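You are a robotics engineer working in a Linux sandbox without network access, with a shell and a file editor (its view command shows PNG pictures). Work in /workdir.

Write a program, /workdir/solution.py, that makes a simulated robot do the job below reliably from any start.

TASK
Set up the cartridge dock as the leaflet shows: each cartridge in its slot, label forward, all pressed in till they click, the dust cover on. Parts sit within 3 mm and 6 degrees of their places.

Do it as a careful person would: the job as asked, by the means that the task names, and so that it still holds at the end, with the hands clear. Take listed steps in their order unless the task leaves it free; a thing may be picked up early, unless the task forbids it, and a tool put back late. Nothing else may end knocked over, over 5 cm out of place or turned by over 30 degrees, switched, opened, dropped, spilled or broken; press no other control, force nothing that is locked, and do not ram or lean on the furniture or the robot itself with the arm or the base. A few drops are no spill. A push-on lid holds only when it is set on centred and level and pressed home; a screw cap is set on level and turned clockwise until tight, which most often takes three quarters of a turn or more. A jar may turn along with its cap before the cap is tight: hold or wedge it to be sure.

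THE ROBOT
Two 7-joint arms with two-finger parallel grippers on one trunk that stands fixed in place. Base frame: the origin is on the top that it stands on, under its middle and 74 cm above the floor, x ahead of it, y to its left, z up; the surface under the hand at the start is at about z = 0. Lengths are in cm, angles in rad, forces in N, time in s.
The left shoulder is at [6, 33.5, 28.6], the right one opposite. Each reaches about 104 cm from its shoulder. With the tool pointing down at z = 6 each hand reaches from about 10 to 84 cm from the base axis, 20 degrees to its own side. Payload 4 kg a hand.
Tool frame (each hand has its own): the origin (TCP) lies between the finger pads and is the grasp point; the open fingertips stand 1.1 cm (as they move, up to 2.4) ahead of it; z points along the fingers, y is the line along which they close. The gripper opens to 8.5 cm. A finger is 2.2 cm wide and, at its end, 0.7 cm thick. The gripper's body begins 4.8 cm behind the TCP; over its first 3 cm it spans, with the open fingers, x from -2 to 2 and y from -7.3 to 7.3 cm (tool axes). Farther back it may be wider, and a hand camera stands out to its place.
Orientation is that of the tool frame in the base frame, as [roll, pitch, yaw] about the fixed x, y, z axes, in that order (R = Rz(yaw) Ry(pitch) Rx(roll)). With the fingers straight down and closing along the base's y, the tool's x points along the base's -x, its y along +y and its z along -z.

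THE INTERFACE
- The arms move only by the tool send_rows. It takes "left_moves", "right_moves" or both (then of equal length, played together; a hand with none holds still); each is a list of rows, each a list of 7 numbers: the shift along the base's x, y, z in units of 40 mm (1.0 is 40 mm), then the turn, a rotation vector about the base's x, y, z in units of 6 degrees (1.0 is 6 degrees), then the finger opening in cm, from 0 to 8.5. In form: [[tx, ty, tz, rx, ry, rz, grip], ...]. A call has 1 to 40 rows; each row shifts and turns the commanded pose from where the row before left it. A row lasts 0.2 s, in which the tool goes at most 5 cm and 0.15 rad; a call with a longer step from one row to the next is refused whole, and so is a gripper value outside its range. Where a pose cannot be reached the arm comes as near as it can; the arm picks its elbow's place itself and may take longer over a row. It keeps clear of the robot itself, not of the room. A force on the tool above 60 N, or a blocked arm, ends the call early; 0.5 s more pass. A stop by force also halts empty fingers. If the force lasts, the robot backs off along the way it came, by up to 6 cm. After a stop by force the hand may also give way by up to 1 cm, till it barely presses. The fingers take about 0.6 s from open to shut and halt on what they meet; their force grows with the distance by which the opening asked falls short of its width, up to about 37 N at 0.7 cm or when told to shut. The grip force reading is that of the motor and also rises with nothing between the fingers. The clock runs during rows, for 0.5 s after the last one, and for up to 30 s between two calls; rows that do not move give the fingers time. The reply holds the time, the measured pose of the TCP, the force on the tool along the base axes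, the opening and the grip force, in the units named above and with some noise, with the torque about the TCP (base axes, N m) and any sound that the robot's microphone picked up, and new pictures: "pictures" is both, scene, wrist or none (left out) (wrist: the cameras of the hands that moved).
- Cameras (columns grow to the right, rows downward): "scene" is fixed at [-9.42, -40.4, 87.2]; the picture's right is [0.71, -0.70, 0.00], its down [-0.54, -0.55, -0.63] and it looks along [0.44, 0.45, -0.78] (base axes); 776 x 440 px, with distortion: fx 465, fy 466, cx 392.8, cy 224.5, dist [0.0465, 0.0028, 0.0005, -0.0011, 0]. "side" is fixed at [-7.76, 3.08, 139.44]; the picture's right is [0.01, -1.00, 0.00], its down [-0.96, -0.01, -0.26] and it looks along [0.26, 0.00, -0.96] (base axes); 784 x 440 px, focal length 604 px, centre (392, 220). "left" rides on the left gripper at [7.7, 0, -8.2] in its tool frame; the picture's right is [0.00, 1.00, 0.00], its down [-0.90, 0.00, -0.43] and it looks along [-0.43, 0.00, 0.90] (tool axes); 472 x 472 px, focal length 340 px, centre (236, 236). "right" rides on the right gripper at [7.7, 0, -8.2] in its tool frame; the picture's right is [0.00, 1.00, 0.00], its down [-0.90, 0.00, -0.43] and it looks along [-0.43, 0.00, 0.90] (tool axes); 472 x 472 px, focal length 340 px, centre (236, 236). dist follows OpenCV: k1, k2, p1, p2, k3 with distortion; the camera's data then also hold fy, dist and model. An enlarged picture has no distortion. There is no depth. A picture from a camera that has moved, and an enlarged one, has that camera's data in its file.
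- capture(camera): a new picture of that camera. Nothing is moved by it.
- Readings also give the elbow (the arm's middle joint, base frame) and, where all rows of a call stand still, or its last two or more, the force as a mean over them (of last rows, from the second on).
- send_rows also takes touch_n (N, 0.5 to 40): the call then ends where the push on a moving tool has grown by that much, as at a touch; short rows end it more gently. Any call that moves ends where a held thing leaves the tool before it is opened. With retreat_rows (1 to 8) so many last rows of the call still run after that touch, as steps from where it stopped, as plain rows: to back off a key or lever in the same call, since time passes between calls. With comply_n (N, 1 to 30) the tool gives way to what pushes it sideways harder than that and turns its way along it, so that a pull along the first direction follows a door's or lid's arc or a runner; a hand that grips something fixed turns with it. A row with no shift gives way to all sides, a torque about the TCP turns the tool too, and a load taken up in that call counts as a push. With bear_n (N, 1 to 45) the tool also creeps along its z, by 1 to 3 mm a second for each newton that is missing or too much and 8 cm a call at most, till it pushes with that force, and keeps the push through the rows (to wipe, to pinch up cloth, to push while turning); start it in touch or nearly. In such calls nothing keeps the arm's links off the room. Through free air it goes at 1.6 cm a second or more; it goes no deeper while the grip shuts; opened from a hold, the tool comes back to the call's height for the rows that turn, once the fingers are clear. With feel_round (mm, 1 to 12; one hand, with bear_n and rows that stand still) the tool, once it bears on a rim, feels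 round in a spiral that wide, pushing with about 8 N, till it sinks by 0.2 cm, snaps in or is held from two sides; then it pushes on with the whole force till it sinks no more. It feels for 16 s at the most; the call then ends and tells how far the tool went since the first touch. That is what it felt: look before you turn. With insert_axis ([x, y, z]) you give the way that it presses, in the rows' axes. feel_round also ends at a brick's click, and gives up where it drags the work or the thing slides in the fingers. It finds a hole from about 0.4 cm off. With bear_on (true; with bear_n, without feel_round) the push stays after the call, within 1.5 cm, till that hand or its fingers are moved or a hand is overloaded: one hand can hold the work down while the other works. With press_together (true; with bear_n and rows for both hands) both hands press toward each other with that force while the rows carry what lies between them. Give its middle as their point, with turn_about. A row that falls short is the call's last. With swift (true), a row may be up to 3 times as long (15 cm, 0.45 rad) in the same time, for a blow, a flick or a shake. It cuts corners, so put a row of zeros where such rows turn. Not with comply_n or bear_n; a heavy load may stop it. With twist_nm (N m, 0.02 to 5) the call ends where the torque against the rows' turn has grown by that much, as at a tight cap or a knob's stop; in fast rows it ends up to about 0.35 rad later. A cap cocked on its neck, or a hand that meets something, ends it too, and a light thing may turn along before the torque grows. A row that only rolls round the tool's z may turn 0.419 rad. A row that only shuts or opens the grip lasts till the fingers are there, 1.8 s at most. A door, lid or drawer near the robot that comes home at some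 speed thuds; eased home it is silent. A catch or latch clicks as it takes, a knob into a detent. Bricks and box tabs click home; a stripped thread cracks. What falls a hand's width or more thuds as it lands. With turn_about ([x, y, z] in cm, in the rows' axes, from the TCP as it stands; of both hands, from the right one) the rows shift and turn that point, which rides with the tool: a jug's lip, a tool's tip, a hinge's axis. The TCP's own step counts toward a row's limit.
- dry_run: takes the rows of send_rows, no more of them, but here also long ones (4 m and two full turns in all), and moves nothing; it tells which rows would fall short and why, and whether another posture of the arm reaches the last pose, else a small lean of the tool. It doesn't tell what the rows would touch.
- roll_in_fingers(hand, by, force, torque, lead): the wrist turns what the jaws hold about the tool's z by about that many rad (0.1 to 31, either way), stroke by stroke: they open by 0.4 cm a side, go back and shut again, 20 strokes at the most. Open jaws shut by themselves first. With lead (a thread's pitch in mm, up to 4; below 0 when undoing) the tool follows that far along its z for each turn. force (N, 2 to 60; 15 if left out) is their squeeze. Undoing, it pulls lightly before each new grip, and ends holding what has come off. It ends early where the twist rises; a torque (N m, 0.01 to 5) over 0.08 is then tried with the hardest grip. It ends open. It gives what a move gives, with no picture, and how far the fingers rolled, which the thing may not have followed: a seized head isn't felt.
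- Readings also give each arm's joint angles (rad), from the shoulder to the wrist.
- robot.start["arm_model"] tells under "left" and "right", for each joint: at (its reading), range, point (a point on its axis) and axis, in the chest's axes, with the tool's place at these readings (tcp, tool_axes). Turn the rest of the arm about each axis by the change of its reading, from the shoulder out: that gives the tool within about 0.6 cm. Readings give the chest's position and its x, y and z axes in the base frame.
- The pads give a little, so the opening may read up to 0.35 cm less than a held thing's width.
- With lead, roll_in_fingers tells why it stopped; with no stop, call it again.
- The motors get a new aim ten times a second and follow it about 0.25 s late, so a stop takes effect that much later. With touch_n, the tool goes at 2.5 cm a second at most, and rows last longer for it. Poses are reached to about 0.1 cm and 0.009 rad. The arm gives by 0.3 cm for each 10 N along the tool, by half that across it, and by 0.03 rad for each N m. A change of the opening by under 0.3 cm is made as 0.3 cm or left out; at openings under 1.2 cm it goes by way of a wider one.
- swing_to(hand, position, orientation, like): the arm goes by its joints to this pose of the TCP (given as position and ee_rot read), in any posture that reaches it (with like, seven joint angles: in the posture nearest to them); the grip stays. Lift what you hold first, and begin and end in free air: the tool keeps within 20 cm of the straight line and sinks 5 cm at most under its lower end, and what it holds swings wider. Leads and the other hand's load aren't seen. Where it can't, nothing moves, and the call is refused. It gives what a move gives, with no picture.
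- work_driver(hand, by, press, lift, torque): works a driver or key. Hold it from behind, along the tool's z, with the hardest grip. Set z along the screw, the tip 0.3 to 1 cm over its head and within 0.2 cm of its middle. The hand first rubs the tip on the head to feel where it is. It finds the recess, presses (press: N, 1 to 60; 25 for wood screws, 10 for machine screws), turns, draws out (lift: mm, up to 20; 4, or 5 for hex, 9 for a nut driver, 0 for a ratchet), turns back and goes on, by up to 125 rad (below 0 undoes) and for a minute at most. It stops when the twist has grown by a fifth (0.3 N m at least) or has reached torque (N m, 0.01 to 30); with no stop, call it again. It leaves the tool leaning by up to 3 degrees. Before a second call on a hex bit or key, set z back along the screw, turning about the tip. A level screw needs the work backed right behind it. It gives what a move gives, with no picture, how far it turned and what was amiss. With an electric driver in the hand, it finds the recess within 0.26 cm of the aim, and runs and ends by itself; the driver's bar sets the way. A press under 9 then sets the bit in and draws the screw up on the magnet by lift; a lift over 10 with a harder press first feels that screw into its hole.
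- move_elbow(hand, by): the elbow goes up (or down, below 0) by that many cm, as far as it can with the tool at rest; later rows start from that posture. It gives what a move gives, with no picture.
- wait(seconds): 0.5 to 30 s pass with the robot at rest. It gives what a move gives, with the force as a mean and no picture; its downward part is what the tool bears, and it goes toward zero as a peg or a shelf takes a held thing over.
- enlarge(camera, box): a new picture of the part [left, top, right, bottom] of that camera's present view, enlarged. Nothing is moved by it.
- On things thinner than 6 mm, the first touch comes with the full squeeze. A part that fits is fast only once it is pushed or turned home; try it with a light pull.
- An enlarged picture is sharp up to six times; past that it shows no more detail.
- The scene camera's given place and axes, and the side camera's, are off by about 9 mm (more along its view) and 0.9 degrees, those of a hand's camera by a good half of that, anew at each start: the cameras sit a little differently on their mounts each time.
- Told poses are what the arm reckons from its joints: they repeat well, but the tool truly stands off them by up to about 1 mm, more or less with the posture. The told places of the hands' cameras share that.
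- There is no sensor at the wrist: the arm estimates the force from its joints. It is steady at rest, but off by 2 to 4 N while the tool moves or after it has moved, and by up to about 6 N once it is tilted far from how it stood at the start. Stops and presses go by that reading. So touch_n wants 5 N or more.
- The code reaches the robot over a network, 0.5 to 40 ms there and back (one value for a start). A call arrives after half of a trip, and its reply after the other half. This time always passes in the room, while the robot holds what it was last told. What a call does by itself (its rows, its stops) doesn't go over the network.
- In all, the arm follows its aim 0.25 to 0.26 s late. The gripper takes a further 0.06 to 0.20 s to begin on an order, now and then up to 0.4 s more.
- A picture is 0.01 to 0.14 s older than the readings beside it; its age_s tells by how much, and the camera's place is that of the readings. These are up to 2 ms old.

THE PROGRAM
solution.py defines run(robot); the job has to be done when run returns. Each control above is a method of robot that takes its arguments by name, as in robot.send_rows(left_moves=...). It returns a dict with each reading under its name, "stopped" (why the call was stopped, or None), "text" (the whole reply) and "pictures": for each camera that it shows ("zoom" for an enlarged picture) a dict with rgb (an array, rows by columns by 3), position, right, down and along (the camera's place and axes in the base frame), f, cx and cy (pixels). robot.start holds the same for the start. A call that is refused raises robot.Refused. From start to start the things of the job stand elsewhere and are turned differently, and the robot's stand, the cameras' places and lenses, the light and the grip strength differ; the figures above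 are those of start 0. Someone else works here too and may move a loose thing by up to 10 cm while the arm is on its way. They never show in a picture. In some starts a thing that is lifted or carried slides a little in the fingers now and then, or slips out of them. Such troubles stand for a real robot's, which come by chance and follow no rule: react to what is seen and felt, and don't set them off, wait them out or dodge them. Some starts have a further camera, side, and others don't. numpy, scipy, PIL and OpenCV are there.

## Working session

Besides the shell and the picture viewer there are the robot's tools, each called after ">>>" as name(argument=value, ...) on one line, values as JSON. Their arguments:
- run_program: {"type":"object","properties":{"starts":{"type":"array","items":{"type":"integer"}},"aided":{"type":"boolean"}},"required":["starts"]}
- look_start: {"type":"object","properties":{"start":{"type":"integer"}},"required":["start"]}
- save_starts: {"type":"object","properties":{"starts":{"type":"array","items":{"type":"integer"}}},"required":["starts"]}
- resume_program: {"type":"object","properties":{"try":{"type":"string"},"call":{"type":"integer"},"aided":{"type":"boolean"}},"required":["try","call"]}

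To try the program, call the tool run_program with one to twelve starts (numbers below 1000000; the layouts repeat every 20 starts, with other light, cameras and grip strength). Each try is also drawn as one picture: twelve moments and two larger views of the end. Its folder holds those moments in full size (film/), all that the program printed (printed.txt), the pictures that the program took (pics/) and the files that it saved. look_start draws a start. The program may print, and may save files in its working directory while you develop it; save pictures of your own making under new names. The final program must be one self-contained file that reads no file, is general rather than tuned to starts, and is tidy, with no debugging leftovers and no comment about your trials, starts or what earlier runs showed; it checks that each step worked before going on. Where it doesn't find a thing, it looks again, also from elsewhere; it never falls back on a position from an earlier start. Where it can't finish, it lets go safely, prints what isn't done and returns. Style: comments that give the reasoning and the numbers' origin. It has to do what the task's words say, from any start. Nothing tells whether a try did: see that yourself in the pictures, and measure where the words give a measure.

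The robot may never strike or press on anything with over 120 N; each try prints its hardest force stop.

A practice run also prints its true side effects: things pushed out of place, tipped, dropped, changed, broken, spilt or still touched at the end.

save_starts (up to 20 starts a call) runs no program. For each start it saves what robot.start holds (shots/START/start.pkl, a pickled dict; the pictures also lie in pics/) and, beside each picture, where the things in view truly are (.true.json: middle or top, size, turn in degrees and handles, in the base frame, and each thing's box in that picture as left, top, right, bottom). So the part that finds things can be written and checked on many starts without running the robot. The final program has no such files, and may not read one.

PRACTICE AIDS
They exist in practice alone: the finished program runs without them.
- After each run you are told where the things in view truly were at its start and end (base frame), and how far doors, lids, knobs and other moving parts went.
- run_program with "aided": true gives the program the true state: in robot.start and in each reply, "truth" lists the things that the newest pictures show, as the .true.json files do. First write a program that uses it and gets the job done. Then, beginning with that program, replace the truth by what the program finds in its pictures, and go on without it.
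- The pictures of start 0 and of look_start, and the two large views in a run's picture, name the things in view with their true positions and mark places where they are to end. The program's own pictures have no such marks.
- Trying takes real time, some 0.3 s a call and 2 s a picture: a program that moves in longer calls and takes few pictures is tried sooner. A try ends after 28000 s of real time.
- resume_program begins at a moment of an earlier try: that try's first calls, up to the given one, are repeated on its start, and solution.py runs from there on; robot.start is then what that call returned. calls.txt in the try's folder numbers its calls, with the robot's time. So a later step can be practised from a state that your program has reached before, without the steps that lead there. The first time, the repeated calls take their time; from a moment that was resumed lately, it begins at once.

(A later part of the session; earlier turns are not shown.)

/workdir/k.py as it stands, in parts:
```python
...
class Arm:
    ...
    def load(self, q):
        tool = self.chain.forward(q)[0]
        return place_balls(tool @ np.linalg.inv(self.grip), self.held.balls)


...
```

>>> run_program(starts=[1200,1201,1202,1203,1204,1205,1206,1207,1208,1209])

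```text
start 1200: the program ran to its end; ended at 1037 s after 620 calls; force stops 0; side effects: none; picture: runs/025_start1200/film.png
truly, at the start (base frame, cm): dust cover middle [39.8, 39.5, 4.3], turned -153.0 degrees; purple design cartridge middle [23.7, 35.4, 1.7], turned 174.0 degrees; yellow design cartridge middle [34.9, -14.0, 1.7], turned -32.0 degrees; green design cartridge middle [28.4, 23.4, 1.7], turned 159.0 degrees; red design cartridge middle [25.2, -20.5, 1.7], turned 2.0 degrees; blue design cartridge middle [12.3, 18.7, 0.8], turned 128.0 degrees; orange design cartridge middle [17.3, -1.6, 1.7], turned 158.0 degrees; link stick middle [22.0, 8.0, 3.2], turned -90.0 degrees; selector knob middle [20.1, -30.5, 0.9], turned -14.0 degrees; dock leaflet middle [60.1, 8.3, 13.3], turned -90.0 degrees; cartridge dock middle [36.0, 8.0, 3.2], turned -90.0 degrees; blue project board middle [32.5, 8.0, 1.0], turned -90.0 degrees
truly, at the end (base frame, cm): dust cover middle [35.8, 10.4, 7.7], turned -91.0 degrees; purple design cartridge middle [38.2, 15.8, 5.7], turned -92.0 degrees; yellow design cartridge middle [38.2, 10.4, 5.7], turned -91.0 degrees; green design cartridge middle [38.1, 5.0, 5.7], turned -91.0 degrees; red design cartridge middle [33.7, 15.8, 5.7], turned -91.0 degrees; blue design cartridge middle [33.6, 10.4, 5.7], turned -91.0 degrees; orange design cartridge middle [33.5, 5.0, 5.7], turned -91.0 degrees; link stick middle [38.7, -1.5, 5.2], turned -91.0 degrees; selector knob middle [32.9, -1.4, 5.3], turned -6.0 degrees
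Setback: the purple cartridge slipped out of the right hand.
The dock is set up.

start 1201: the program ran to its end; ended at 1038 s after 558 calls; force stops 0; side effects: none; picture: runs/025_start1201/film.png
truly, at the start (base frame, cm): dust cover middle [44.0, 34.6, 4.3], turned -80.0 degrees; purple design cartridge middle [18.0, -6.5, 1.7], turned -177.0 degrees; yellow design cartridge middle [28.2, -23.4, 1.7], turned 93.0 degrees; green design cartridge middle [27.2, 25.0, 3.7], turned -167.0 degrees; red design cartridge middle [13.8, 15.5, 1.1], turned 93.0 degrees; blue design cartridge middle [24.1, -0.2, 1.7], turned -58.0 degrees; orange design cartridge middle [13.7, -21.1, 1.2], turned 121.0 degrees; link stick middle [22.0, 3.0, 3.2], turned -90.0 degrees; selector knob middle [17.9, -33.9, 0.9], turned -131.0 degrees; dock leaflet middle [60.2, 1.0, 13.3], turned -90.0 degrees; cartridge dock middle [36.0, 3.0, 3.2], turned -90.0 degrees; blue project board middle [32.5, 3.0, 1.0], turned -90.0 degrees
truly, at the end (base frame, cm): dust cover middle [36.1, 5.3, 7.7], turned -90.0 degrees; purple design cartridge middle [38.3, 10.8, 5.7], turned -90.0 degrees; yellow design cartridge middle [38.3, 5.4, 5.7], turned -90.0 degrees; green design cartridge middle [38.3, 0.0, 5.7], turned -90.0 degrees; red design cartridge middle [33.7, 10.8, 5.7], turned -90.0 degrees; blue design cartridge middle [33.7, 5.4, 5.7], turned -90.0 degrees; orange design cartridge middle [33.7, 0.0, 5.7], turned -90.0 degrees; link stick middle [39.0, -6.4, 5.2], turned -90.0 degrees; selector knob middle [33.2, -6.4, 5.3], turned -107.0 degrees
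The dock is set up.

start 1202: the program ran to its end; ended at 988 s after 568 calls; force stops 0; side effects: none; picture: runs/025_start1202/film.png
truly, at the start (base frame, cm): dust cover middle [41.0, 30.5, 4.3], turned -90.0 degrees; purple design cartridge middle [26.4, 34.8, 1.7], turned -95.0 degrees; yellow design cartridge middle [27.3, -17.5, 1.7], turned 111.0 degrees; green design cartridge middle [50.1, 35.1, 1.3], turned -88.0 degrees; red design cartridge middle [18.3, 14.5, 1.7], turned 180.0 degrees; blue design cartridge middle [23.5, 28.7, 3.7], turned 152.0 degrees; orange design cartridge middle [19.3, 5.0, 1.7], turned -93.0 degrees; link stick middle [22.0, 8.0, 3.2], turned -90.0 degrees; selector knob middle [19.2, -25.8, 1.5], turned -141.0 degrees; cartridge dock middle [36.0, 8.0, 3.2], turned -90.0 degrees; dock leaflet middle [59.5, 8.0, 13.3], turned -90.0 degrees; blue project board middle [32.5, 8.0, 1.0], turned -90.0 degrees
truly, at the end (base frame, cm): dust cover middle [36.1, 10.3, 7.7], turned -90.0 degrees; purple design cartridge middle [38.3, 15.8, 5.7], turned -90.0 degrees; yellow design cartridge middle [38.3, 10.4, 5.7], turned -90.0 degrees; green design cartridge middle [38.3, 5.0, 5.7], turned -90.0 degrees; red design cartridge middle [33.6, 15.8, 5.7], turned -91.0 degrees; blue design cartridge middle [33.7, 10.4, 5.7], turned -90.0 degrees; orange design cartridge middle [33.7, 5.0, 5.7], turned -90.0 degrees; link stick middle [39.0, -1.4, 5.2], turned -90.0 degrees; selector knob middle [33.2, -1.4, 5.3], turned -146.0 degrees
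The dock is set up.

start 1203: the program ran to its end; ended at 1056 s after 642 calls; force stops 0; side effects: none; picture: runs/025_start1203/film.png
truly, at the start (base frame, cm): dust cover middle [47.2, 38.7, 4.0], turned 158.0 degrees; purple design cartridge middle [14.0, 19.3, 1.2], turned -45.0 degrees; yellow design cartridge middle [30.8, -20.8, 1.7], turned -142.0 degrees; green design cartridge middle [30.8, 34.5, 1.7], turned -51.0 degrees; red design cartridge middle [15.1, 0.4, 1.4], turned -100.0 degrees; blue design cartridge middle [26.9, 23.9, 1.7], turned -111.0 degrees; orange design cartridge middle [17.1, 11.7, 1.7], turned -13.0 degrees; link stick middle [22.0, 8.0, 3.2], turned -90.0 degrees; selector knob middle [20.6, -29.9, 0.9], turned 102.0 degrees; dock leaflet middle [59.9, 7.9, 13.3], turned -89.0 degrees; cartridge dock middle [36.0, 8.0, 3.2], turned -90.0 degrees; blue project board middle [32.5, 8.0, 1.0], turned -90.0 degrees
truly, at the end (base frame, cm): dust cover middle [35.9, 10.5, 7.7], turned 90.0 degrees; purple design cartridge middle [38.3, 15.8, 5.7], turned -90.0 degrees; yellow design cartridge middle [38.3, 10.4, 5.7], turned -90.0 degrees; green design cartridge middle [38.3, 5.0, 5.7], turned -90.0 degrees; red design cartridge middle [33.7, 15.8, 5.7], turned -90.0 degrees; blue design cartridge middle [33.7, 10.4, 5.7], turned -90.0 degrees; orange design cartridge middle [33.7, 5.0, 5.7], turned -90.0 degrees; link stick middle [39.0, -1.4, 5.2], turned -90.0 degrees; selector knob middle [33.2, -1.4, 5.3], turned 104.0 degrees
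Setback: the green cartridge slipped out of the right hand.
The dock is set up.

start 1204: the program ran to its end; ended at 995 s after 598 calls; force stops 0; side effects: none; picture: runs/025_start1204/film.png
truly, at the start (base frame, cm): dust cover middle [41.0, 20.5, 4.3], turned -90.0 degrees; purple design cartridge middle [23.3, 24.3, 1.7], turned 105.0 degrees; yellow design cartridge middle [34.5, -31.1, 1.7], turned -76.0 degrees; green design cartridge middle [30.2, 24.4, 1.7], turned 165.0 degrees; red design cartridge middle [18.0, -23.3, 1.7], turned 150.0 degrees; blue design cartridge middle [21.6, 19.1, 3.7], turned -172.0 degrees; orange design cartridge middle [18.5, -3.1, 1.7], turned -179.0 degrees; link stick middle [22.0, -2.0, 3.2], turned -90.0 degrees; selector knob middle [17.5, -33.3, 1.8], turned 83.0 degrees; dock leaflet middle [59.9, 2.5, 13.3], turned -89.0 degrees; cartridge dock middle [36.0, -2.0, 3.2], turned -90.0 degrees; blue project board middle [32.5, -2.0, 1.0], turned -90.0 degrees
truly, at the end (base frame, cm): dust cover middle [36.1, 0.3, 7.7], turned -90.0 degrees; purple design cartridge middle [38.3, 5.8, 5.7], turned -90.0 degrees; yellow design cartridge middle [38.3, 0.4, 5.7], turned -90.0 degrees; green design cartridge middle [38.3, -5.0, 5.7], turned -90.0 degrees; red design cartridge middle [33.7, 5.8, 5.7], turned -90.0 degrees; blue design cartridge middle [33.7, 0.4, 5.7], turned -90.0 degrees; orange design cartridge middle [33.7, -5.0, 5.7], turned -90.0 degrees; link stick middle [39.0, -11.4, 5.2], turned -90.0 degrees; selector knob middle [33.2, -11.4, 5.3], turned 74.0 degrees
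Setback: the green cartridge slipped out of the right hand.
The dock is set up.

start 1205: the program ran to its end; ended at 964 s after 573 calls; force stops 0; side effects: none; picture: runs/025_start1205/film.png
truly, at the start (base frame, cm): dust cover middle [41.0, 30.5, 4.3], turned -90.0 degrees; purple design cartridge middle [26.2, 16.8, 1.7], turned 166.0 degrees; yellow design cartridge middle [27.5, -2.1, 1.7], turned 0.0 degrees; green design cartridge middle [31.4, 37.3, 1.7], turned 129.0 degrees; red design cartridge middle [18.4, 20.8, 1.7], turned -81.0 degrees; blue design cartridge middle [23.7, 30.0, 1.7], turned -91.0 degrees; orange design cartridge middle [12.8, 7.8, 0.8], turned 86.0 degrees; link stick middle [22.0, 8.0, 3.2], turned -90.0 degrees; selector knob middle [11.7, -21.2, 0.9], turned 52.0 degrees; dock leaflet middle [60.1, 6.9, 13.3], turned -91.0 degrees; cartridge dock middle [36.0, 8.0, 3.2], turned -90.0 degrees; blue project board middle [32.5, 8.0, 1.0], turned -90.0 degrees
truly, at the end (base frame, cm): dust cover middle [36.0, 10.4, 7.7], turned -90.0 degrees; purple design cartridge middle [38.2, 15.8, 5.7], turned -91.0 degrees; yellow design cartridge middle [38.3, 10.4, 5.7], turned -90.0 degrees; green design cartridge middle [38.3, 5.0, 5.7], turned -90.0 degrees; red design cartridge middle [33.7, 15.8, 5.7], turned -90.0 degrees; blue design cartridge middle [33.7, 10.4, 5.7], turned -90.0 degrees; orange design cartridge middle [33.7, 5.0, 5.7], turned -90.0 degrees; link stick middle [39.0, -1.4, 5.2], turned -90.0 degrees; selector knob middle [33.2, -1.4, 5.3], turned 73.0 degrees
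The dock is set up.

start 1206: the program ran to its end; ended at 942 s after 564 calls; force stops 0; side effects: none; picture: runs/025_start1206/film.png
truly, at the start (base frame, cm): dust cover middle [34.3, 39.2, 4.3], turned -9.0 degrees; purple design cartridge middle [15.9, 18.4, 1.6], turned -122.0 degrees; yellow design cartridge middle [38.9, -14.0, 1.7], turned -75.0 degrees; green design cartridge middle [26.9, 24.3, 1.7], turned 39.0 degrees; red design cartridge middle [25.3, 18.7, 3.7], turned -95.0 degrees; blue design cartridge middle [27.0, 8.4, 1.7], turned 83.0 degrees; orange design cartridge middle [25.2, -24.5, 1.7], turned 161.0 degrees; link stick middle [22.0, 8.0, 3.2], turned -90.0 degrees; selector knob middle [10.7, -19.2, 0.9], turned 16.0 degrees; dock leaflet middle [59.5, 8.0, 13.3], turned -90.0 degrees; cartridge dock middle [36.0, 8.0, 3.2], turned -90.0 degrees; blue project board middle [32.5, 8.0, 1.0], turned -90.0 degrees
truly, at the end (base frame, cm): dust cover middle [36.1, 10.3, 7.7], turned -90.0 degrees; purple design cartridge middle [38.3, 15.8, 5.7], turned -90.0 degrees; yellow design cartridge middle [38.3, 10.4, 5.7], turned -90.0 degrees; green design cartridge middle [38.3, 5.0, 5.7], turned -90.0 degrees; red design cartridge middle [33.7, 15.8, 5.7], turned -90.0 degrees; blue design cartridge middle [33.7, 10.4, 5.7], turned -90.0 degrees; orange design cartridge middle [33.7, 5.0, 5.7], turned -90.0 degrees; link stick middle [39.0, -1.4, 5.2], turned -90.0 degrees; selector knob middle [33.2, -1.4, 5.3], turned 37.0 degrees
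Setback: the dust cover did not go home.
The dock is set up.

start 1207: the program ran to its end; ended at 957 s after 561 calls; force stops 0; side effects: none; picture: runs/025_start1207/film.png
truly, at the start (base frame, cm): dust cover middle [43.0, 39.7, 4.3], turned 74.0 degrees; purple design cartridge middle [18.7, 30.9, 1.7], turned -94.0 degrees; yellow design cartridge middle [33.8, -16.6, 1.7], turned 39.0 degrees; green design cartridge middle [28.4, 31.8, 1.7], turned 93.0 degrees; red design cartridge middle [18.9, -16.3, 1.7], turned 110.0 degrees; blue design cartridge middle [14.8, 20.8, 1.3], turned 59.0 degrees; orange design cartridge middle [24.4, 22.4, 3.7], turned 38.0 degrees; link stick middle [22.0, 8.0, 3.2], turned -90.0 degrees; selector knob middle [16.7, -26.1, 1.4], turned 26.0 degrees; dock leaflet middle [59.5, 8.0, 13.3], turned -90.0 degrees; cartridge dock middle [36.0, 8.0, 3.2], turned -90.0 degrees; blue project board middle [32.5, 8.0, 1.0], turned -90.0 degrees
truly, at the end (base frame, cm): dust cover middle [36.0, 10.5, 7.7], turned 90.0 degrees; purple design cartridge middle [38.3, 15.8, 5.7], turned -90.0 degrees; yellow design cartridge middle [38.3, 10.4, 5.7], turned -90.0 degrees; green design cartridge middle [38.3, 5.0, 5.7], turned -90.0 degrees; red design cartridge middle [33.7, 15.8, 5.7], turned -90.0 degrees; blue design cartridge middle [33.7, 10.4, 5.7], turned -90.0 degrees; orange design cartridge middle [33.7, 5.0, 5.7], turned -90.0 degrees; link stick middle [39.0, -1.4, 5.2], turned -90.0 degrees; selector knob middle [33.2, -1.4, 5.3], turned 27.0 degrees
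The dock is set up.

start 1208: the program ran to its end; ended at 952 s after 541 calls; force stops 0; side effects: none; picture: runs/025_start1208/film.png
truly, at the start (base frame, cm): dust cover middle [40.0, 30.5, 4.3], turned -81.0 degrees; purple design cartridge middle [20.6, -10.1, 3.7], turned 150.0 degrees; yellow design cartridge middle [26.1, -19.5, 1.7], turned 173.0 degrees; green design cartridge middle [30.5, 23.0, 3.7], turned 0.0 degrees; red design cartridge middle [26.0, -2.5, 1.7], turned 176.0 degrees; blue design cartridge middle [20.3, 26.1, 1.7], turned 119.0 degrees; orange design cartridge middle [13.2, 0.9, 0.8], turned -175.0 degrees; link stick middle [22.0, 3.0, 3.2], turned -90.0 degrees; selector knob middle [21.8, -30.9, 1.4], turned 146.0 degrees; dock leaflet middle [59.5, 3.0, 13.3], turned -90.0 degrees; cartridge dock middle [36.0, 3.0, 3.2], turned -90.0 degrees; blue project board middle [32.5, 3.0, 1.0], turned -90.0 degrees
truly, at the end (base frame, cm): dust cover middle [36.1, 5.3, 7.7], turned -90.0 degrees; purple design cartridge middle [38.3, 10.8, 5.7], turned -90.0 degrees; yellow design cartridge middle [38.3, 5.4, 5.7], turned -90.0 degrees; green design cartridge middle [38.3, 0.0, 5.7], turned -90.0 degrees; red design cartridge middle [33.7, 10.8, 5.7], turned -89.0 degrees; blue design cartridge middle [33.7, 5.4, 5.7], turned -90.0 degrees; orange design cartridge middle [33.7, 0.0, 5.7], turned -90.0 degrees; link stick middle [39.0, -6.4, 5.2], turned -90.0 degrees; selector knob middle [33.2, -6.4, 5.3], turned 157.0 degrees
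The dock is set up.

start 1209: the program ran to its end; ended at 1121 s after 617 calls; force stops 0; side effects: none; picture: runs/025_start1209/film.png
truly, at the start (base frame, cm): dust cover middle [30.6, 37.8, 4.3], turned -166.0 degrees; purple design cartridge middle [14.9, 7.1, 1.3], turned 134.0 degrees; yellow design cartridge middle [29.8, -18.3, 1.7], turned 162.0 degrees; green design cartridge middle [49.3, 36.2, 1.5], turned -126.0 degrees; red design cartridge middle [18.3, -4.9, 1.7], turned 0.0 degrees; blue design cartridge middle [16.3, 19.1, 1.7], turned -114.0 degrees; orange design cartridge middle [12.1, -16.6, 0.8], turned 125.0 degrees; link stick middle [22.0, 8.0, 3.2], turned -90.0 degrees; selector knob middle [18.3, -25.7, 1.5], turned 2.0 degrees; dock leaflet middle [59.5, 8.0, 13.3], turned -90.0 degrees; cartridge dock middle [36.0, 8.0, 3.2], turned -90.0 degrees; blue project board middle [32.5, 8.0, 1.0], turned -90.0 degrees
truly, at the end (base frame, cm): dust cover middle [36.0, 10.4, 7.7], turned 90.0 degrees; purple design cartridge middle [38.2, 15.9, 5.7], turned -90.0 degrees; yellow design cartridge middle [38.3, 10.5, 5.7], turned -90.0 degrees; green design cartridge middle [38.3, 5.1, 5.7], turned -90.0 degrees; red design cartridge middle [33.6, 15.8, 5.7], turned -90.0 degrees; blue design cartridge middle [33.7, 10.5, 5.7], turned -90.0 degrees; orange design cartridge middle [33.7, 5.0, 5.7], turned -90.0 degrees; link stick middle [39.0, -1.3, 5.2], turned -90.0 degrees; selector knob middle [33.2, -1.4, 5.3], turned -6.0 degrees
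The dock is set up.
```

View /workdir/runs/025_start1200/film.png

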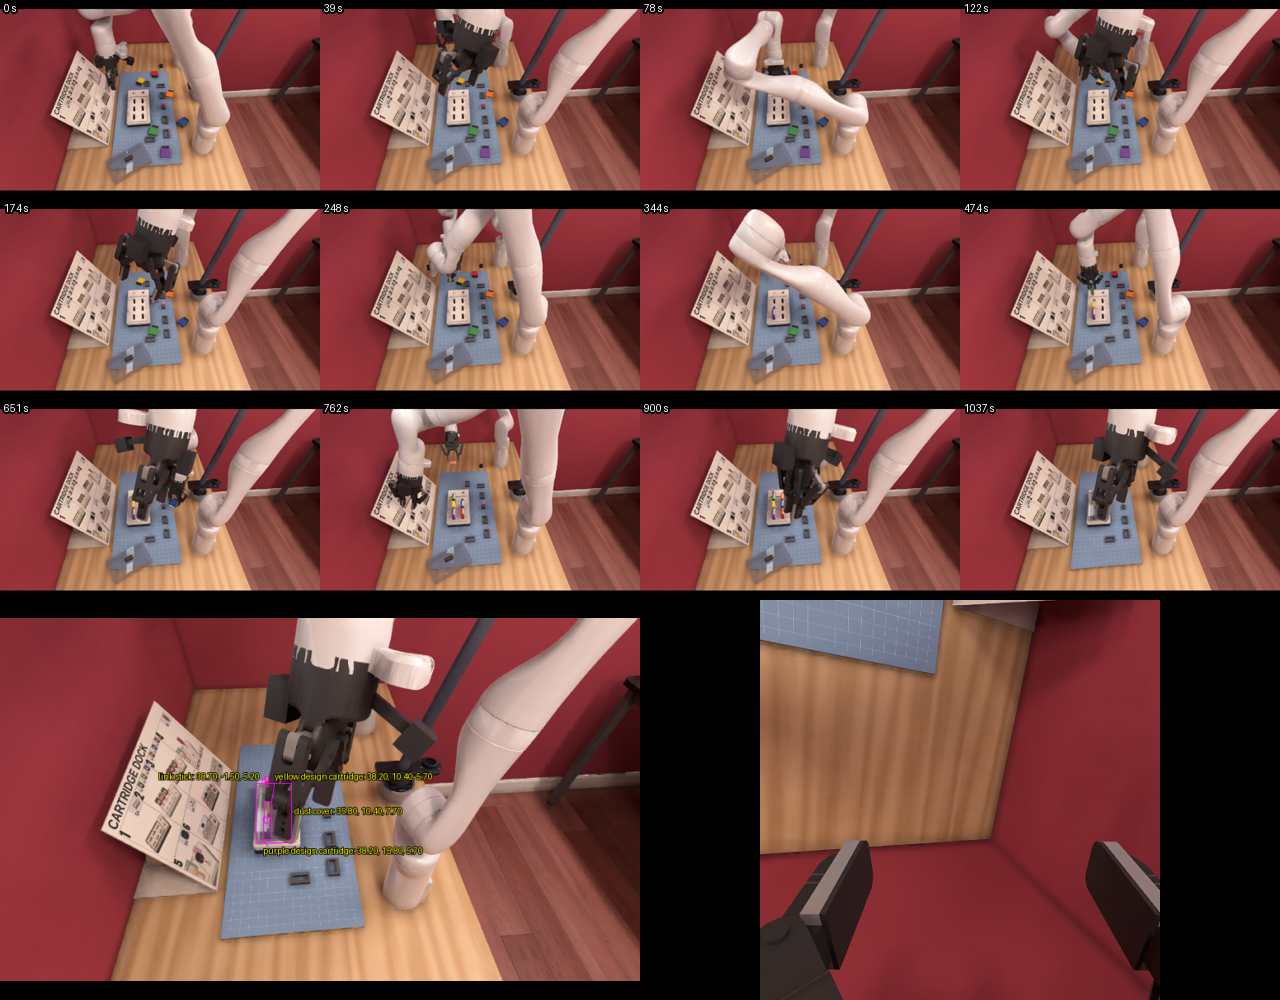

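```bash
cd /workdir && ls runs/025_start1200 runs/025_start1200/film && ls runs/025_start1200/pics | tail -5 && head -5 runs/025_start1200/calls.txt | cut -c1-300; for r in runs/025_*; do echo $r $(grep -c -i snap $r/calls.txt) $(grep -c -i thud $r/calls.txt); done
```

```text
runs/025_start1200:
calls.txt
film
film.png
pics
printed.txt
solution.py

runs/025_start1200/film:
00_0s.png
01_39s.png
02_78s.png
03_122s.png
04_174s.png
05_248s.png
06_344s.png
07_474s.png
08_651s.png
09_762s.png
10_900s.png
11_1037s.png
667_left.png
670_left.json
670_left.png
673_left.json
673_left.png
1 3.1 s swing_to
2 6.1 s swing_to
3 9.4 s swing_to
4 10.4 s wait
5 10.5 s capture
runs/025_start1200 0 0
runs/025_start1201 0 0
runs/025_start1202 0 0
runs/025_start1203 0 0
runs/025_start1204 0 0
runs/025_start1205 0 0
runs/025_start1206 0 0
runs/025_start1207 0 0
runs/025_start1208 0 0
runs/025_start1209 0 0
```

```bash
cd /workdir && cat > chk.py <<'EOF'
import sys,glob,json,cv2,numpy as np,os
# per run: the front-most close-up of the finished dock before the cover, and one after it
runs=sorted(glob.glob(f'runs/{sys.argv[1]}_start*')); tiles=[]
for r in runs:
    fs=sorted(glob.glob(r+'/pics/*.json'),key=lambda f:int(os.path.basename(f).split('_')[0]))
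    fs=[f for f in fs if 'true' not in f]
    info=[(f,json.load(open(f))) for f in fs[-16:]]
    def tgt(j):
        p,a=np.array(j['position']),np.array(j['along']); return p+a*(7-p[2])/a[2]
    def tile(c):
        f,j=min(c,key=lambda x:-x[1]['along'][0]); im=cv2.imread(f[:-5]+'.png')[0:330,70:400]
        if j['down'][0]>0.3: im=im[::-1,::-1]
        im=np.ascontiguousarray(im); cv2.putText(im,r.split('start')[1]+' '+os.path.basename(f)[:-5],(4,14),0,.5,(0,255,255),1); return im
    last=info[-3:]; t=tgt(last[0][1])
    near=[x for x in info[:-3] if abs(x[1]['position'][2]-last[0][1]['position'][2])<4 and np.linalg.norm(tgt(x[1])-t)<13 and abs(tgt(x[1])[1]-t[1])<12]
    tiles+=[tile(near[:3] or last),tile(last)]
while len(tiles)%4: tiles.append(np.zeros_like(tiles[0]))
cv2.imwrite('tmp/m.png',np.vstack([np.hstack(tiles[i:i+4]) for i in range(0,len(tiles),4)]))
EOF
python chk.py 025; cat runs/025_start1206/printed.txt
```

```text
Setback: the dust cover did not go home.
The dock is set up.
```

View /workdir/tmp/m.png

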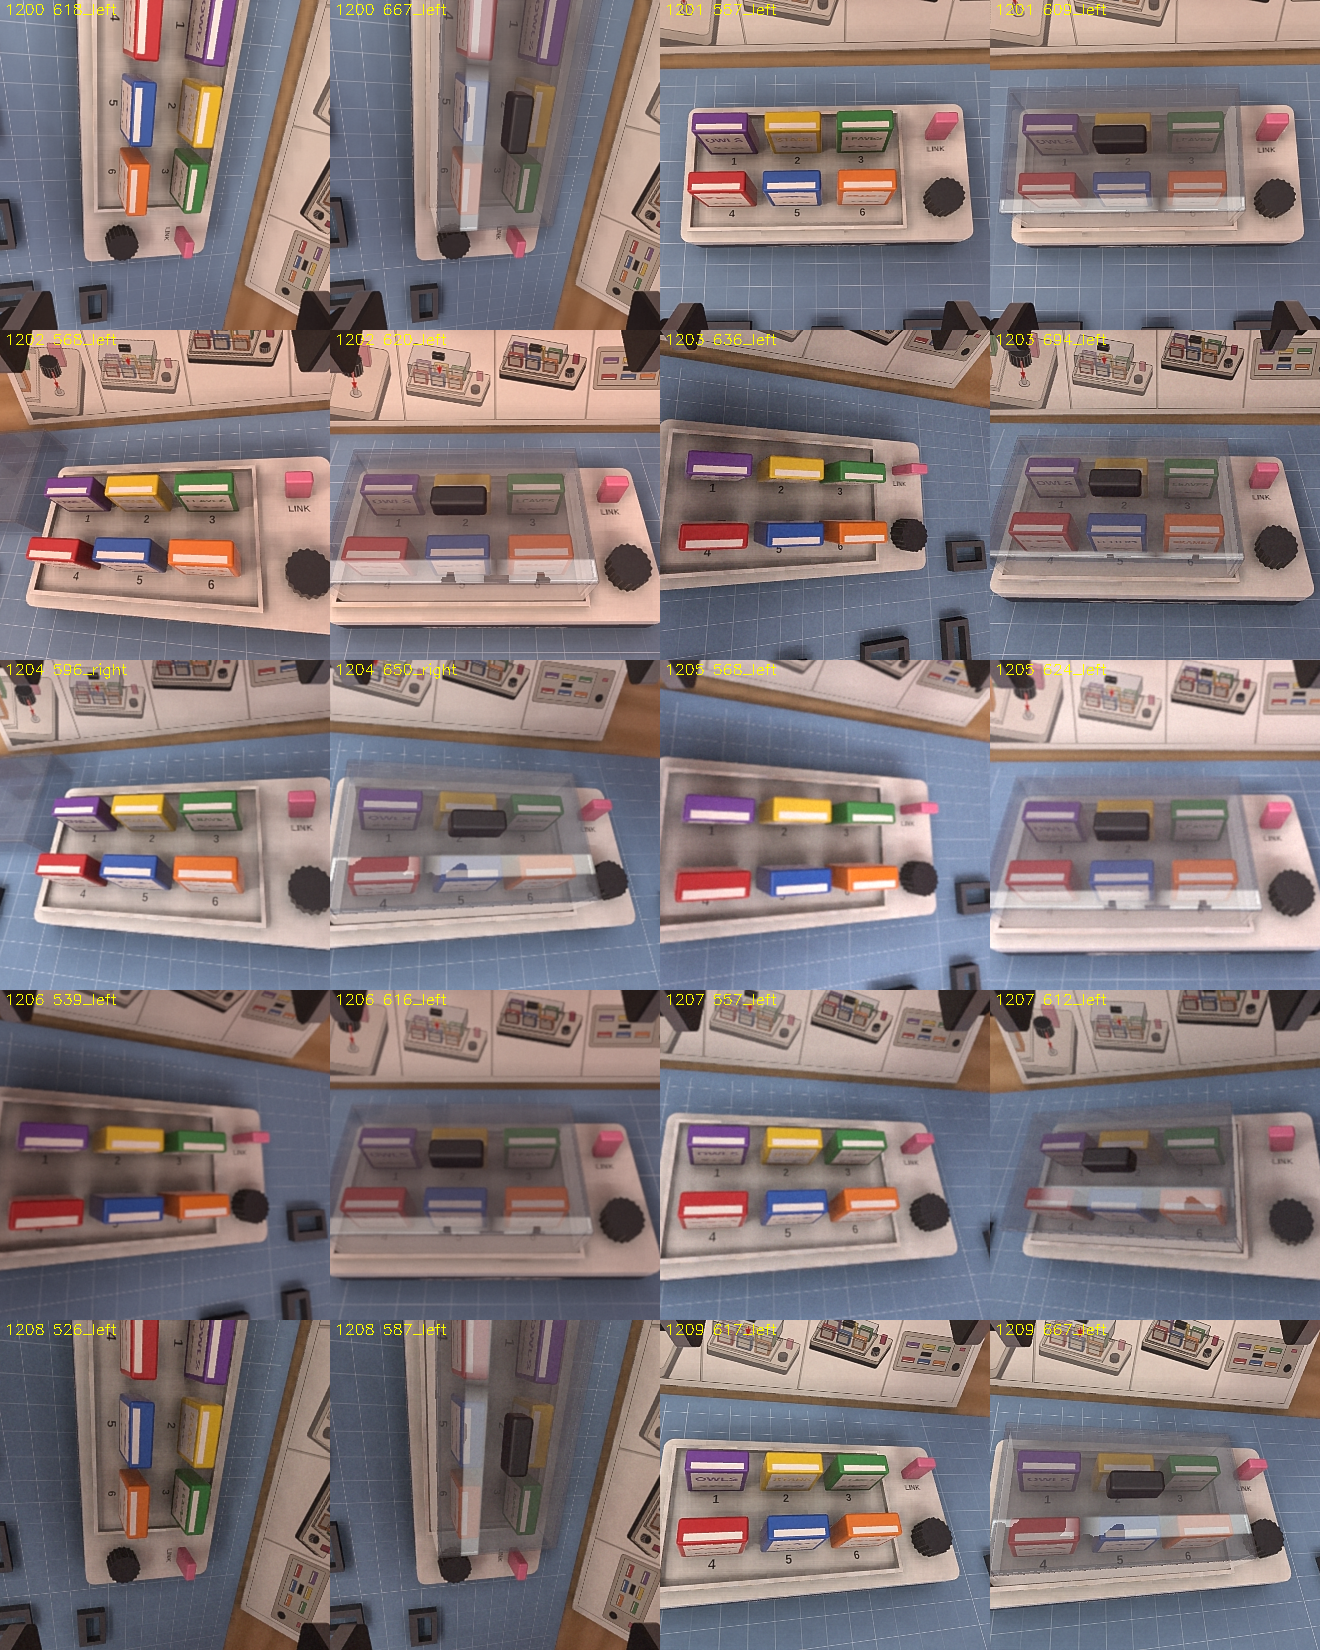

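>>> run_program(starts=[2410,2411,2412,2413,2414,2415,2416,2417,2418,2419])

```text
start 2410: the program ran to its end; ended at 1065 s after 642 calls; force stops 0; side effects: none; picture: runs/026_start2410/film.png
truly, at the start (base frame, cm): dust cover middle [41.0, 30.5, 4.3], turned -90.0 degrees; purple design cartridge middle [14.0, -4.6, 1.2], turned 13.0 degrees; yellow design cartridge middle [30.6, -17.4, 1.7], turned 105.0 degrees; green design cartridge middle [29.3, 35.9, 1.7], turned -10.0 degrees; red design cartridge middle [15.6, -9.9, 1.5], turned -76.0 degrees; blue design cartridge middle [15.2, 33.7, 1.4], turned 28.0 degrees; orange design cartridge middle [22.6, 4.3, 1.7], turned 89.0 degrees; link stick middle [22.0, 8.0, 3.2], turned -90.0 degrees; selector knob middle [14.1, -28.6, 0.9], turned 159.0 degrees; dock leaflet middle [59.5, 8.0, 13.3], turned -90.0 degrees; cartridge dock middle [36.0, 8.0, 3.2], turned -90.0 degrees; blue project board middle [32.5, 8.0, 1.0], turned -90.0 degrees
truly, at the end (base frame, cm): dust cover middle [36.1, 10.5, 7.7], turned -90.0 degrees; purple design cartridge middle [38.3, 15.8, 5.7], turned -90.0 degrees; yellow design cartridge middle [38.3, 10.5, 5.8], turned -91.0 degrees; green design cartridge middle [38.3, 5.0, 5.7], turned -90.0 degrees; red design cartridge middle [33.7, 15.9, 5.7], turned -90.0 degrees; blue design cartridge middle [33.7, 10.5, 5.8], turned -90.0 degrees; orange design cartridge middle [33.7, 5.0, 5.7], turned -90.0 degrees; link stick middle [39.0, -1.4, 5.2], turned -90.0 degrees; selector knob middle [33.2, -1.4, 5.3], turned 178.0 degrees
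Setback: the blue cartridge slipped out of the right hand.
The dock is set up.

start 2411: the program ran to its end; ended at 1090 s after 641 calls; force stops 0; side effects: none; picture: runs/026_start2411/film.png
truly, at the start (base frame, cm): dust cover middle [41.0, 30.5, 4.3], turned -90.0 degrees; purple design cartridge middle [17.9, 27.9, 1.7], turned -168.0 degrees; yellow design cartridge middle [28.1, -7.3, 1.7], turned -103.0 degrees; green design cartridge middle [31.4, 37.1, 1.7], turned 138.0 degrees; red design cartridge middle [15.5, -1.3, 1.5], turned -144.0 degrees; blue design cartridge middle [16.3, 5.8, 1.7], turned 86.0 degrees; orange design cartridge middle [20.3, -13.7, 1.7], turned -104.0 degrees; link stick middle [22.0, 8.0, 3.2], turned -90.0 degrees; selector knob middle [19.4, -20.7, 1.8], turned 25.0 degrees; dock leaflet middle [60.0, 20.5, 13.3], turned -90.0 degrees; cartridge dock middle [36.0, 8.0, 3.2], turned -90.0 degrees; blue project board middle [32.5, 8.0, 1.0], turned -90.0 degrees
truly, at the end (base frame, cm): dust cover middle [35.9, 10.5, 7.7], turned -90.0 degrees; purple design cartridge middle [38.3, 15.8, 5.7], turned -90.0 degrees; yellow design cartridge middle [38.3, 10.4, 5.7], turned -90.0 degrees; green design cartridge middle [38.3, 5.0, 5.7], turned -90.0 degrees; red design cartridge middle [33.7, 15.8, 5.7], turned -91.0 degrees; blue design cartridge middle [33.7, 10.4, 5.7], turned -90.0 degrees; orange design cartridge middle [33.7, 5.0, 5.7], turned -90.0 degrees; link stick middle [39.0, -1.4, 5.2], turned -90.0 degrees; selector knob middle [33.1, -1.4, 5.3], turned 72.0 degrees
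Setback: the purple cartridge is not where it was.
Setback: the red cartridge is not where it was.
The dock is set up.

start 2412: the program ran to its end; ended at 1001 s after 575 calls; force stops 0; side effects: none; picture: runs/026_start2412/film.png
truly, at the start (base frame, cm): dust cover middle [39.4, 31.9, 4.3], turned -88.0 degrees; purple design cartridge middle [23.0, 26.1, 1.7], turned 58.0 degrees; yellow design cartridge middle [30.9, -23.8, 1.7], turned -58.0 degrees; green design cartridge middle [30.0, 18.6, 1.7], turned 90.0 degrees; red design cartridge middle [26.7, -6.4, 1.7], turned -84.0 degrees; blue design cartridge middle [12.7, 23.9, 0.8], turned -87.0 degrees; orange design cartridge middle [15.4, -8.4, 1.4], turned 164.0 degrees; link stick middle [22.0, 3.0, 3.2], turned -90.0 degrees; selector knob middle [19.8, -24.6, 1.8], turned -132.0 degrees; dock leaflet middle [59.5, 3.0, 13.3], turned -90.0 degrees; cartridge dock middle [36.0, 3.0, 3.2], turned -90.0 degrees; blue project board middle [32.5, 3.0, 1.0], turned -90.0 degrees
truly, at the end (base frame, cm): dust cover middle [36.0, 5.4, 7.7], turned -90.0 degrees; purple design cartridge middle [38.3, 10.8, 5.7], turned -90.0 degrees; yellow design cartridge middle [38.3, 5.4, 5.7], turned -90.0 degrees; green design cartridge middle [38.3, 0.0, 5.7], turned -89.0 degrees; red design cartridge middle [33.7, 10.9, 5.7], turned -90.0 degrees; blue design cartridge middle [33.7, 5.4, 5.7], turned -90.0 degrees; orange design cartridge middle [33.7, 0.0, 5.7], turned -90.0 degrees; link stick middle [39.0, -6.4, 5.2], turned -90.0 degrees; selector knob middle [33.2, -6.4, 5.3], turned -113.0 degrees
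The dock is set up.

start 2413: the program ran to its end; ended at 943 s after 557 calls; force stops 0; side effects: none; picture: runs/026_start2413/film.png
truly, at the start (base frame, cm): dust cover middle [41.0, 25.5, 4.3], turned -90.0 degrees; purple design cartridge middle [13.8, -1.9, 1.1], turned 101.0 degrees; yellow design cartridge middle [27.6, -6.4, 1.7], turned -5.0 degrees; green design cartridge middle [31.2, 28.8, 1.7], turned -177.0 degrees; red design cartridge middle [25.2, 28.5, 1.7], turned 166.0 degrees; blue design cartridge middle [19.4, 0.2, 1.7], turned 35.0 degrees; orange design cartridge middle [25.0, -25.2, 1.7], turned -114.0 degrees; link stick middle [22.0, 3.0, 3.2], turned -90.0 degrees; selector knob middle [22.9, -33.5, 0.9], turned 68.0 degrees; dock leaflet middle [60.1, 4.7, 13.3], turned -91.0 degrees; cartridge dock middle [36.0, 3.0, 3.2], turned -90.0 degrees; blue project board middle [32.5, 3.0, 1.0], turned -90.0 degrees
truly, at the end (base frame, cm): dust cover middle [36.0, 5.4, 7.7], turned -90.0 degrees; purple design cartridge middle [38.4, 10.8, 5.7], turned -90.0 degrees; yellow design cartridge middle [38.3, 5.3, 5.7], turned -89.0 degrees; green design cartridge middle [38.3, 0.0, 5.7], turned -90.0 degrees; red design cartridge middle [33.7, 10.8, 5.7], turned -90.0 degrees; blue design cartridge middle [33.7, 5.4, 5.7], turned -90.0 degrees; orange design cartridge middle [33.7, 0.0, 5.7], turned -90.0 degrees; link stick middle [39.0, -6.4, 5.2], turned -90.0 degrees; selector knob middle [33.2, -6.4, 5.3], turned 88.0 degrees
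The dock is set up.

start 2414: the program ran to its end; ended at 919 s after 555 calls; force stops 0; side effects: none; picture: runs/026_start2414/film.png
truly, at the start (base frame, cm): dust cover middle [41.0, 30.5, 4.3], turned -90.0 degrees; purple design cartridge middle [16.8, 22.2, 1.7], turned -118.0 degrees; yellow design cartridge middle [34.5, -16.3, 1.7], turned -109.0 degrees; green design cartridge middle [28.3, 35.4, 1.7], turned 44.0 degrees; red design cartridge middle [21.8, 21.0, 3.7], turned 137.0 degrees; blue design cartridge middle [16.2, 10.1, 1.7], turned -122.0 degrees; orange design cartridge middle [24.0, -5.9, 3.7], turned -170.0 degrees; link stick middle [22.0, 8.0, 3.2], turned -90.0 degrees; selector knob middle [15.4, -29.4, 0.9], turned -111.0 degrees; cartridge dock middle [36.0, 8.0, 3.2], turned -90.0 degrees; dock leaflet middle [60.1, 5.3, 13.3], turned -90.0 degrees; blue project board middle [32.5, 8.0, 1.0], turned -90.0 degrees
truly, at the end (base frame, cm): dust cover middle [36.0, 10.4, 7.7], turned -90.0 degrees; purple design cartridge middle [38.3, 15.8, 5.7], turned -90.0 degrees; yellow design cartridge middle [38.3, 10.4, 5.7], turned -91.0 degrees; green design cartridge middle [38.3, 5.0, 5.7], turned -90.0 degrees; red design cartridge middle [33.7, 15.8, 5.7], turned -91.0 degrees; blue design cartridge middle [33.7, 10.4, 5.7], turned -90.0 degrees; orange design cartridge middle [33.7, 5.0, 5.7], turned -91.0 degrees; link stick middle [38.9, -1.4, 5.2], turned -90.0 degrees; selector knob middle [33.1, -1.4, 5.3], turned -84.0 degrees
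The dock is set up.

start 2415: the program ran to its end; ended at 940 s after 560 calls; force stops 0; side effects: none; picture: runs/026_start2415/film.png
truly, at the start (base frame, cm): dust cover middle [41.0, 25.5, 4.3], turned -90.0 degrees; purple design cartridge middle [17.5, -11.8, 1.7], turned 153.0 degrees; yellow design cartridge middle [31.0, -13.7, 3.7], turned 169.0 degrees; green design cartridge middle [31.2, 27.5, 1.7], turned -122.0 degrees; red design cartridge middle [16.8, 15.1, 1.7], turned 179.0 degrees; blue design cartridge middle [19.9, 25.7, 1.7], turned -46.0 degrees; orange design cartridge middle [25.4, -31.0, 1.4], turned -162.0 degrees; link stick middle [22.0, 3.0, 3.2], turned -90.0 degrees; selector knob middle [23.0, -24.5, 1.8], turned -90.0 degrees; cartridge dock middle [36.0, 3.0, 3.2], turned -90.0 degrees; blue project board middle [32.5, 3.0, 1.0], turned -90.0 degrees; dock leaflet middle [59.5, 3.0, 13.3], turned -90.0 degrees
truly, at the end (base frame, cm): dust cover middle [36.0, 5.4, 7.7], turned -90.0 degrees; purple design cartridge middle [38.3, 10.8, 5.7], turned -90.0 degrees; yellow design cartridge middle [38.3, 5.4, 5.7], turned -90.0 degrees; green design cartridge middle [38.3, 0.0, 5.7], turned -90.0 degrees; red design cartridge middle [33.7, 10.8, 5.7], turned -90.0 degrees; blue design cartridge middle [33.7, 5.4, 5.7], turned -90.0 degrees; orange design cartridge middle [33.7, 0.0, 5.7], turned -90.0 degrees; link stick middle [39.0, -6.4, 5.2], turned -90.0 degrees; selector knob middle [33.2, -6.4, 5.3], turned -79.0 degrees
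The dock is set up.

start 2416: the program ran to its end; ended at 1037 s after 610 calls; force stops 0; side effects: none; picture: runs/026_start2416/film.png
truly, at the start (base frame, cm): dust cover middle [41.4, 23.3, 4.3], turned -93.0 degrees; purple design cartridge middle [14.0, 16.5, 1.3], turned 149.0 degrees; yellow design cartridge middle [34.2, -31.3, 1.7], turned -126.0 degrees; green design cartridge middle [30.5, 28.1, 1.7], turned 105.0 degrees; red design cartridge middle [18.3, 13.3, 1.7], turned 3.0 degrees; blue design cartridge middle [15.3, 22.0, 1.5], turned -140.0 degrees; orange design cartridge middle [14.5, -21.7, 1.3], turned -65.0 degrees; link stick middle [22.0, -2.0, 3.2], turned -90.0 degrees; selector knob middle [21.6, -31.9, 1.8], turned -176.0 degrees; dock leaflet middle [59.5, -2.0, 13.3], turned -90.0 degrees; cartridge dock middle [36.0, -2.0, 3.2], turned -90.0 degrees; blue project board middle [32.5, -2.0, 1.0], turned -90.0 degrees
truly, at the end (base frame, cm): dust cover middle [36.1, 0.4, 7.7], turned -90.0 degrees; purple design cartridge middle [38.3, 5.8, 5.7], turned -89.0 degrees; yellow design cartridge middle [38.3, 0.4, 5.7], turned -90.0 degrees; green design cartridge middle [38.3, -5.0, 5.7], turned -90.0 degrees; red design cartridge middle [33.7, 5.8, 5.7], turned -90.0 degrees; blue design cartridge middle [33.7, 0.4, 5.7], turned -90.0 degrees; orange design cartridge middle [33.7, -5.0, 5.7], turned -90.0 degrees; link stick middle [39.0, -11.4, 5.2], turned -90.0 degrees; selector knob middle [33.2, -11.4, 5.3], turned 179.0 degrees
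The dock is set up.

start 2417: the program ran to its end; ended at 1025 s after 609 calls; force stops 0; side effects: none; picture: runs/026_start2417/film.png
truly, at the start (base frame, cm): dust cover middle [39.9, 32.2, 4.3], turned 86.0 degrees; purple design cartridge middle [25.6, 4.2, 1.7], turned 108.0 degrees; yellow design cartridge middle [30.3, -19.2, 1.7], turned -70.0 degrees; green design cartridge middle [27.7, 24.2, 1.7], turned -121.0 degrees; red design cartridge middle [17.4, 20.8, 1.7], turned -35.0 degrees; blue design cartridge middle [25.5, 36.7, 1.7], turned 37.0 degrees; orange design cartridge middle [25.3, -5.3, 1.7], turned 168.0 degrees; link stick middle [22.0, 8.0, 3.2], turned -90.0 degrees; selector knob middle [15.5, -24.1, 1.4], turned 112.0 degrees; dock leaflet middle [59.5, 8.0, 13.3], turned -90.0 degrees; cartridge dock middle [36.0, 8.0, 3.2], turned -90.0 degrees; blue project board middle [32.5, 8.0, 1.0], turned -90.0 degrees
truly, at the end (base frame, cm): dust cover middle [36.1, 10.3, 7.7], turned 90.0 degrees; purple design cartridge middle [38.3, 15.8, 5.7], turned -90.0 degrees; yellow design cartridge middle [38.3, 10.4, 5.7], turned -90.0 degrees; green design cartridge middle [38.3, 5.0, 5.7], turned -90.0 degrees; red design cartridge middle [33.7, 15.8, 5.7], turned -90.0 degrees; blue design cartridge middle [33.7, 10.4, 5.7], turned -90.0 degrees; orange design cartridge middle [33.7, 5.0, 5.7], turned -90.0 degrees; link stick middle [39.0, -1.4, 5.2], turned -90.0 degrees; selector knob middle [33.2, -1.4, 5.3], turned 122.0 degrees
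Setback: the knob is not where it was.
The dock is set up.

start 2418: the program ran to its end; ended at 891 s after 561 calls; force stops 0; side effects: none; picture: runs/026_start2418/film.png
truly, at the start (base frame, cm): dust cover middle [41.0, 30.5, 4.3], turned -90.0 degrees; purple design cartridge middle [14.4, -7.2, 1.2], turned -72.0 degrees; yellow design cartridge middle [35.8, -18.6, 1.7], turned -93.0 degrees; green design cartridge middle [26.9, 32.5, 1.7], turned 23.0 degrees; red design cartridge middle [19.3, 3.5, 1.7], turned -81.0 degrees; blue design cartridge middle [19.3, 33.3, 1.7], turned 77.0 degrees; orange design cartridge middle [24.8, -5.9, 1.7], turned -99.0 degrees; link stick middle [22.0, 8.0, 3.2], turned -90.0 degrees; selector knob middle [17.1, -23.0, 1.8], turned 89.0 degrees; dock leaflet middle [59.7, 10.4, 13.3], turned -90.0 degrees; cartridge dock middle [36.0, 8.0, 3.2], turned -90.0 degrees; blue project board middle [32.5, 8.0, 1.0], turned -90.0 degrees
truly, at the end (base frame, cm): dust cover middle [36.0, 10.4, 7.7], turned -90.0 degrees; purple design cartridge middle [38.3, 15.8, 5.7], turned -90.0 degrees; yellow design cartridge middle [38.3, 10.4, 5.7], turned -90.0 degrees; green design cartridge middle [38.3, 5.0, 5.7], turned -90.0 degrees; red design cartridge middle [33.7, 15.8, 5.7], turned -90.0 degrees; blue design cartridge middle [33.7, 10.4, 5.7], turned -90.0 degrees; orange design cartridge middle [33.7, 5.0, 5.7], turned -90.0 degrees; link stick middle [39.0, -1.4, 5.2], turned -90.0 degrees; selector knob middle [33.2, -1.4, 5.3], turned 124.0 degrees
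The dock is set up.

start 2419: the program ran to its end; ended at 1427 s after 856 calls; force stops 0; side effects: none; picture: runs/026_start2419/film.png
truly, at the start (base frame, cm): dust cover middle [46.4, 39.2, 4.1], turned -93.0 degrees; purple design cartridge middle [17.5, -16.0, 1.7], turned -119.0 degrees; yellow design cartridge middle [33.1, -20.8, 1.7], turned -124.0 degrees; green design cartridge middle [30.8, 34.8, 1.7], turned -6.0 degrees; red design cartridge middle [18.0, 21.5, 1.7], turned 129.0 degrees; blue design cartridge middle [14.9, 27.4, 1.3], turned -178.0 degrees; orange design cartridge middle [19.9, 14.6, 3.7], turned -58.0 degrees; link stick middle [22.0, 8.0, 3.2], turned -90.0 degrees; selector knob middle [15.5, -25.1, 1.4], turned 34.0 degrees; cartridge dock middle [36.0, 8.0, 3.2], turned -90.0 degrees; dock leaflet middle [59.5, 8.0, 13.3], turned -90.0 degrees; blue project board middle [32.5, 8.0, 1.0], turned -90.0 degrees
truly, at the end (base frame, cm): dust cover middle [46.4, 39.2, 4.1], turned -93.0 degrees; purple design cartridge middle [38.3, 15.8, 5.7], turned -90.0 degrees; yellow design cartridge middle [38.3, 10.4, 5.7], turned -90.0 degrees; green design cartridge middle [38.3, 5.0, 5.7], turned -90.0 degrees; red design cartridge middle [33.7, 15.8, 5.7], turned -90.0 degrees; blue design cartridge middle [33.7, 10.4, 5.7], turned -90.0 degrees; orange design cartridge middle [33.7, 5.0, 5.7], turned -90.0 degrees; link stick middle [9.0, 47.7, 0.5], turned 90.0 degrees; selector knob middle [15.5, -25.1, 1.4], turned 33.0 degrees
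Setback: the purple cartridge slipped out of the right hand.
Setback: the blue cartridge slipped out of the left hand.
Setback: the link stick slipped out of the right hand.
Setback: the link stick did not go home.
Setback: the link stick slipped out of the left hand.
Setback: the link stick slipped out of the left hand.
Setback: there was no room for the fingers round the link stick.
Setback: there was no room for the fingers round the link stick.
Setback: there was no room for the fingers round the link stick.
Setback: there was no room for the fingers round the link stick.
Setback: there was no room for the fingers round the link stick.
Setback: there was no room for the fingers round the link stick.
Setback: there was no room for the fingers round the link stick.
Setback: there was no room for the fingers round the link stick.
Setback: there was no room for the fingers round the link stick.
Not done: link stick, knob, dust cover.
```

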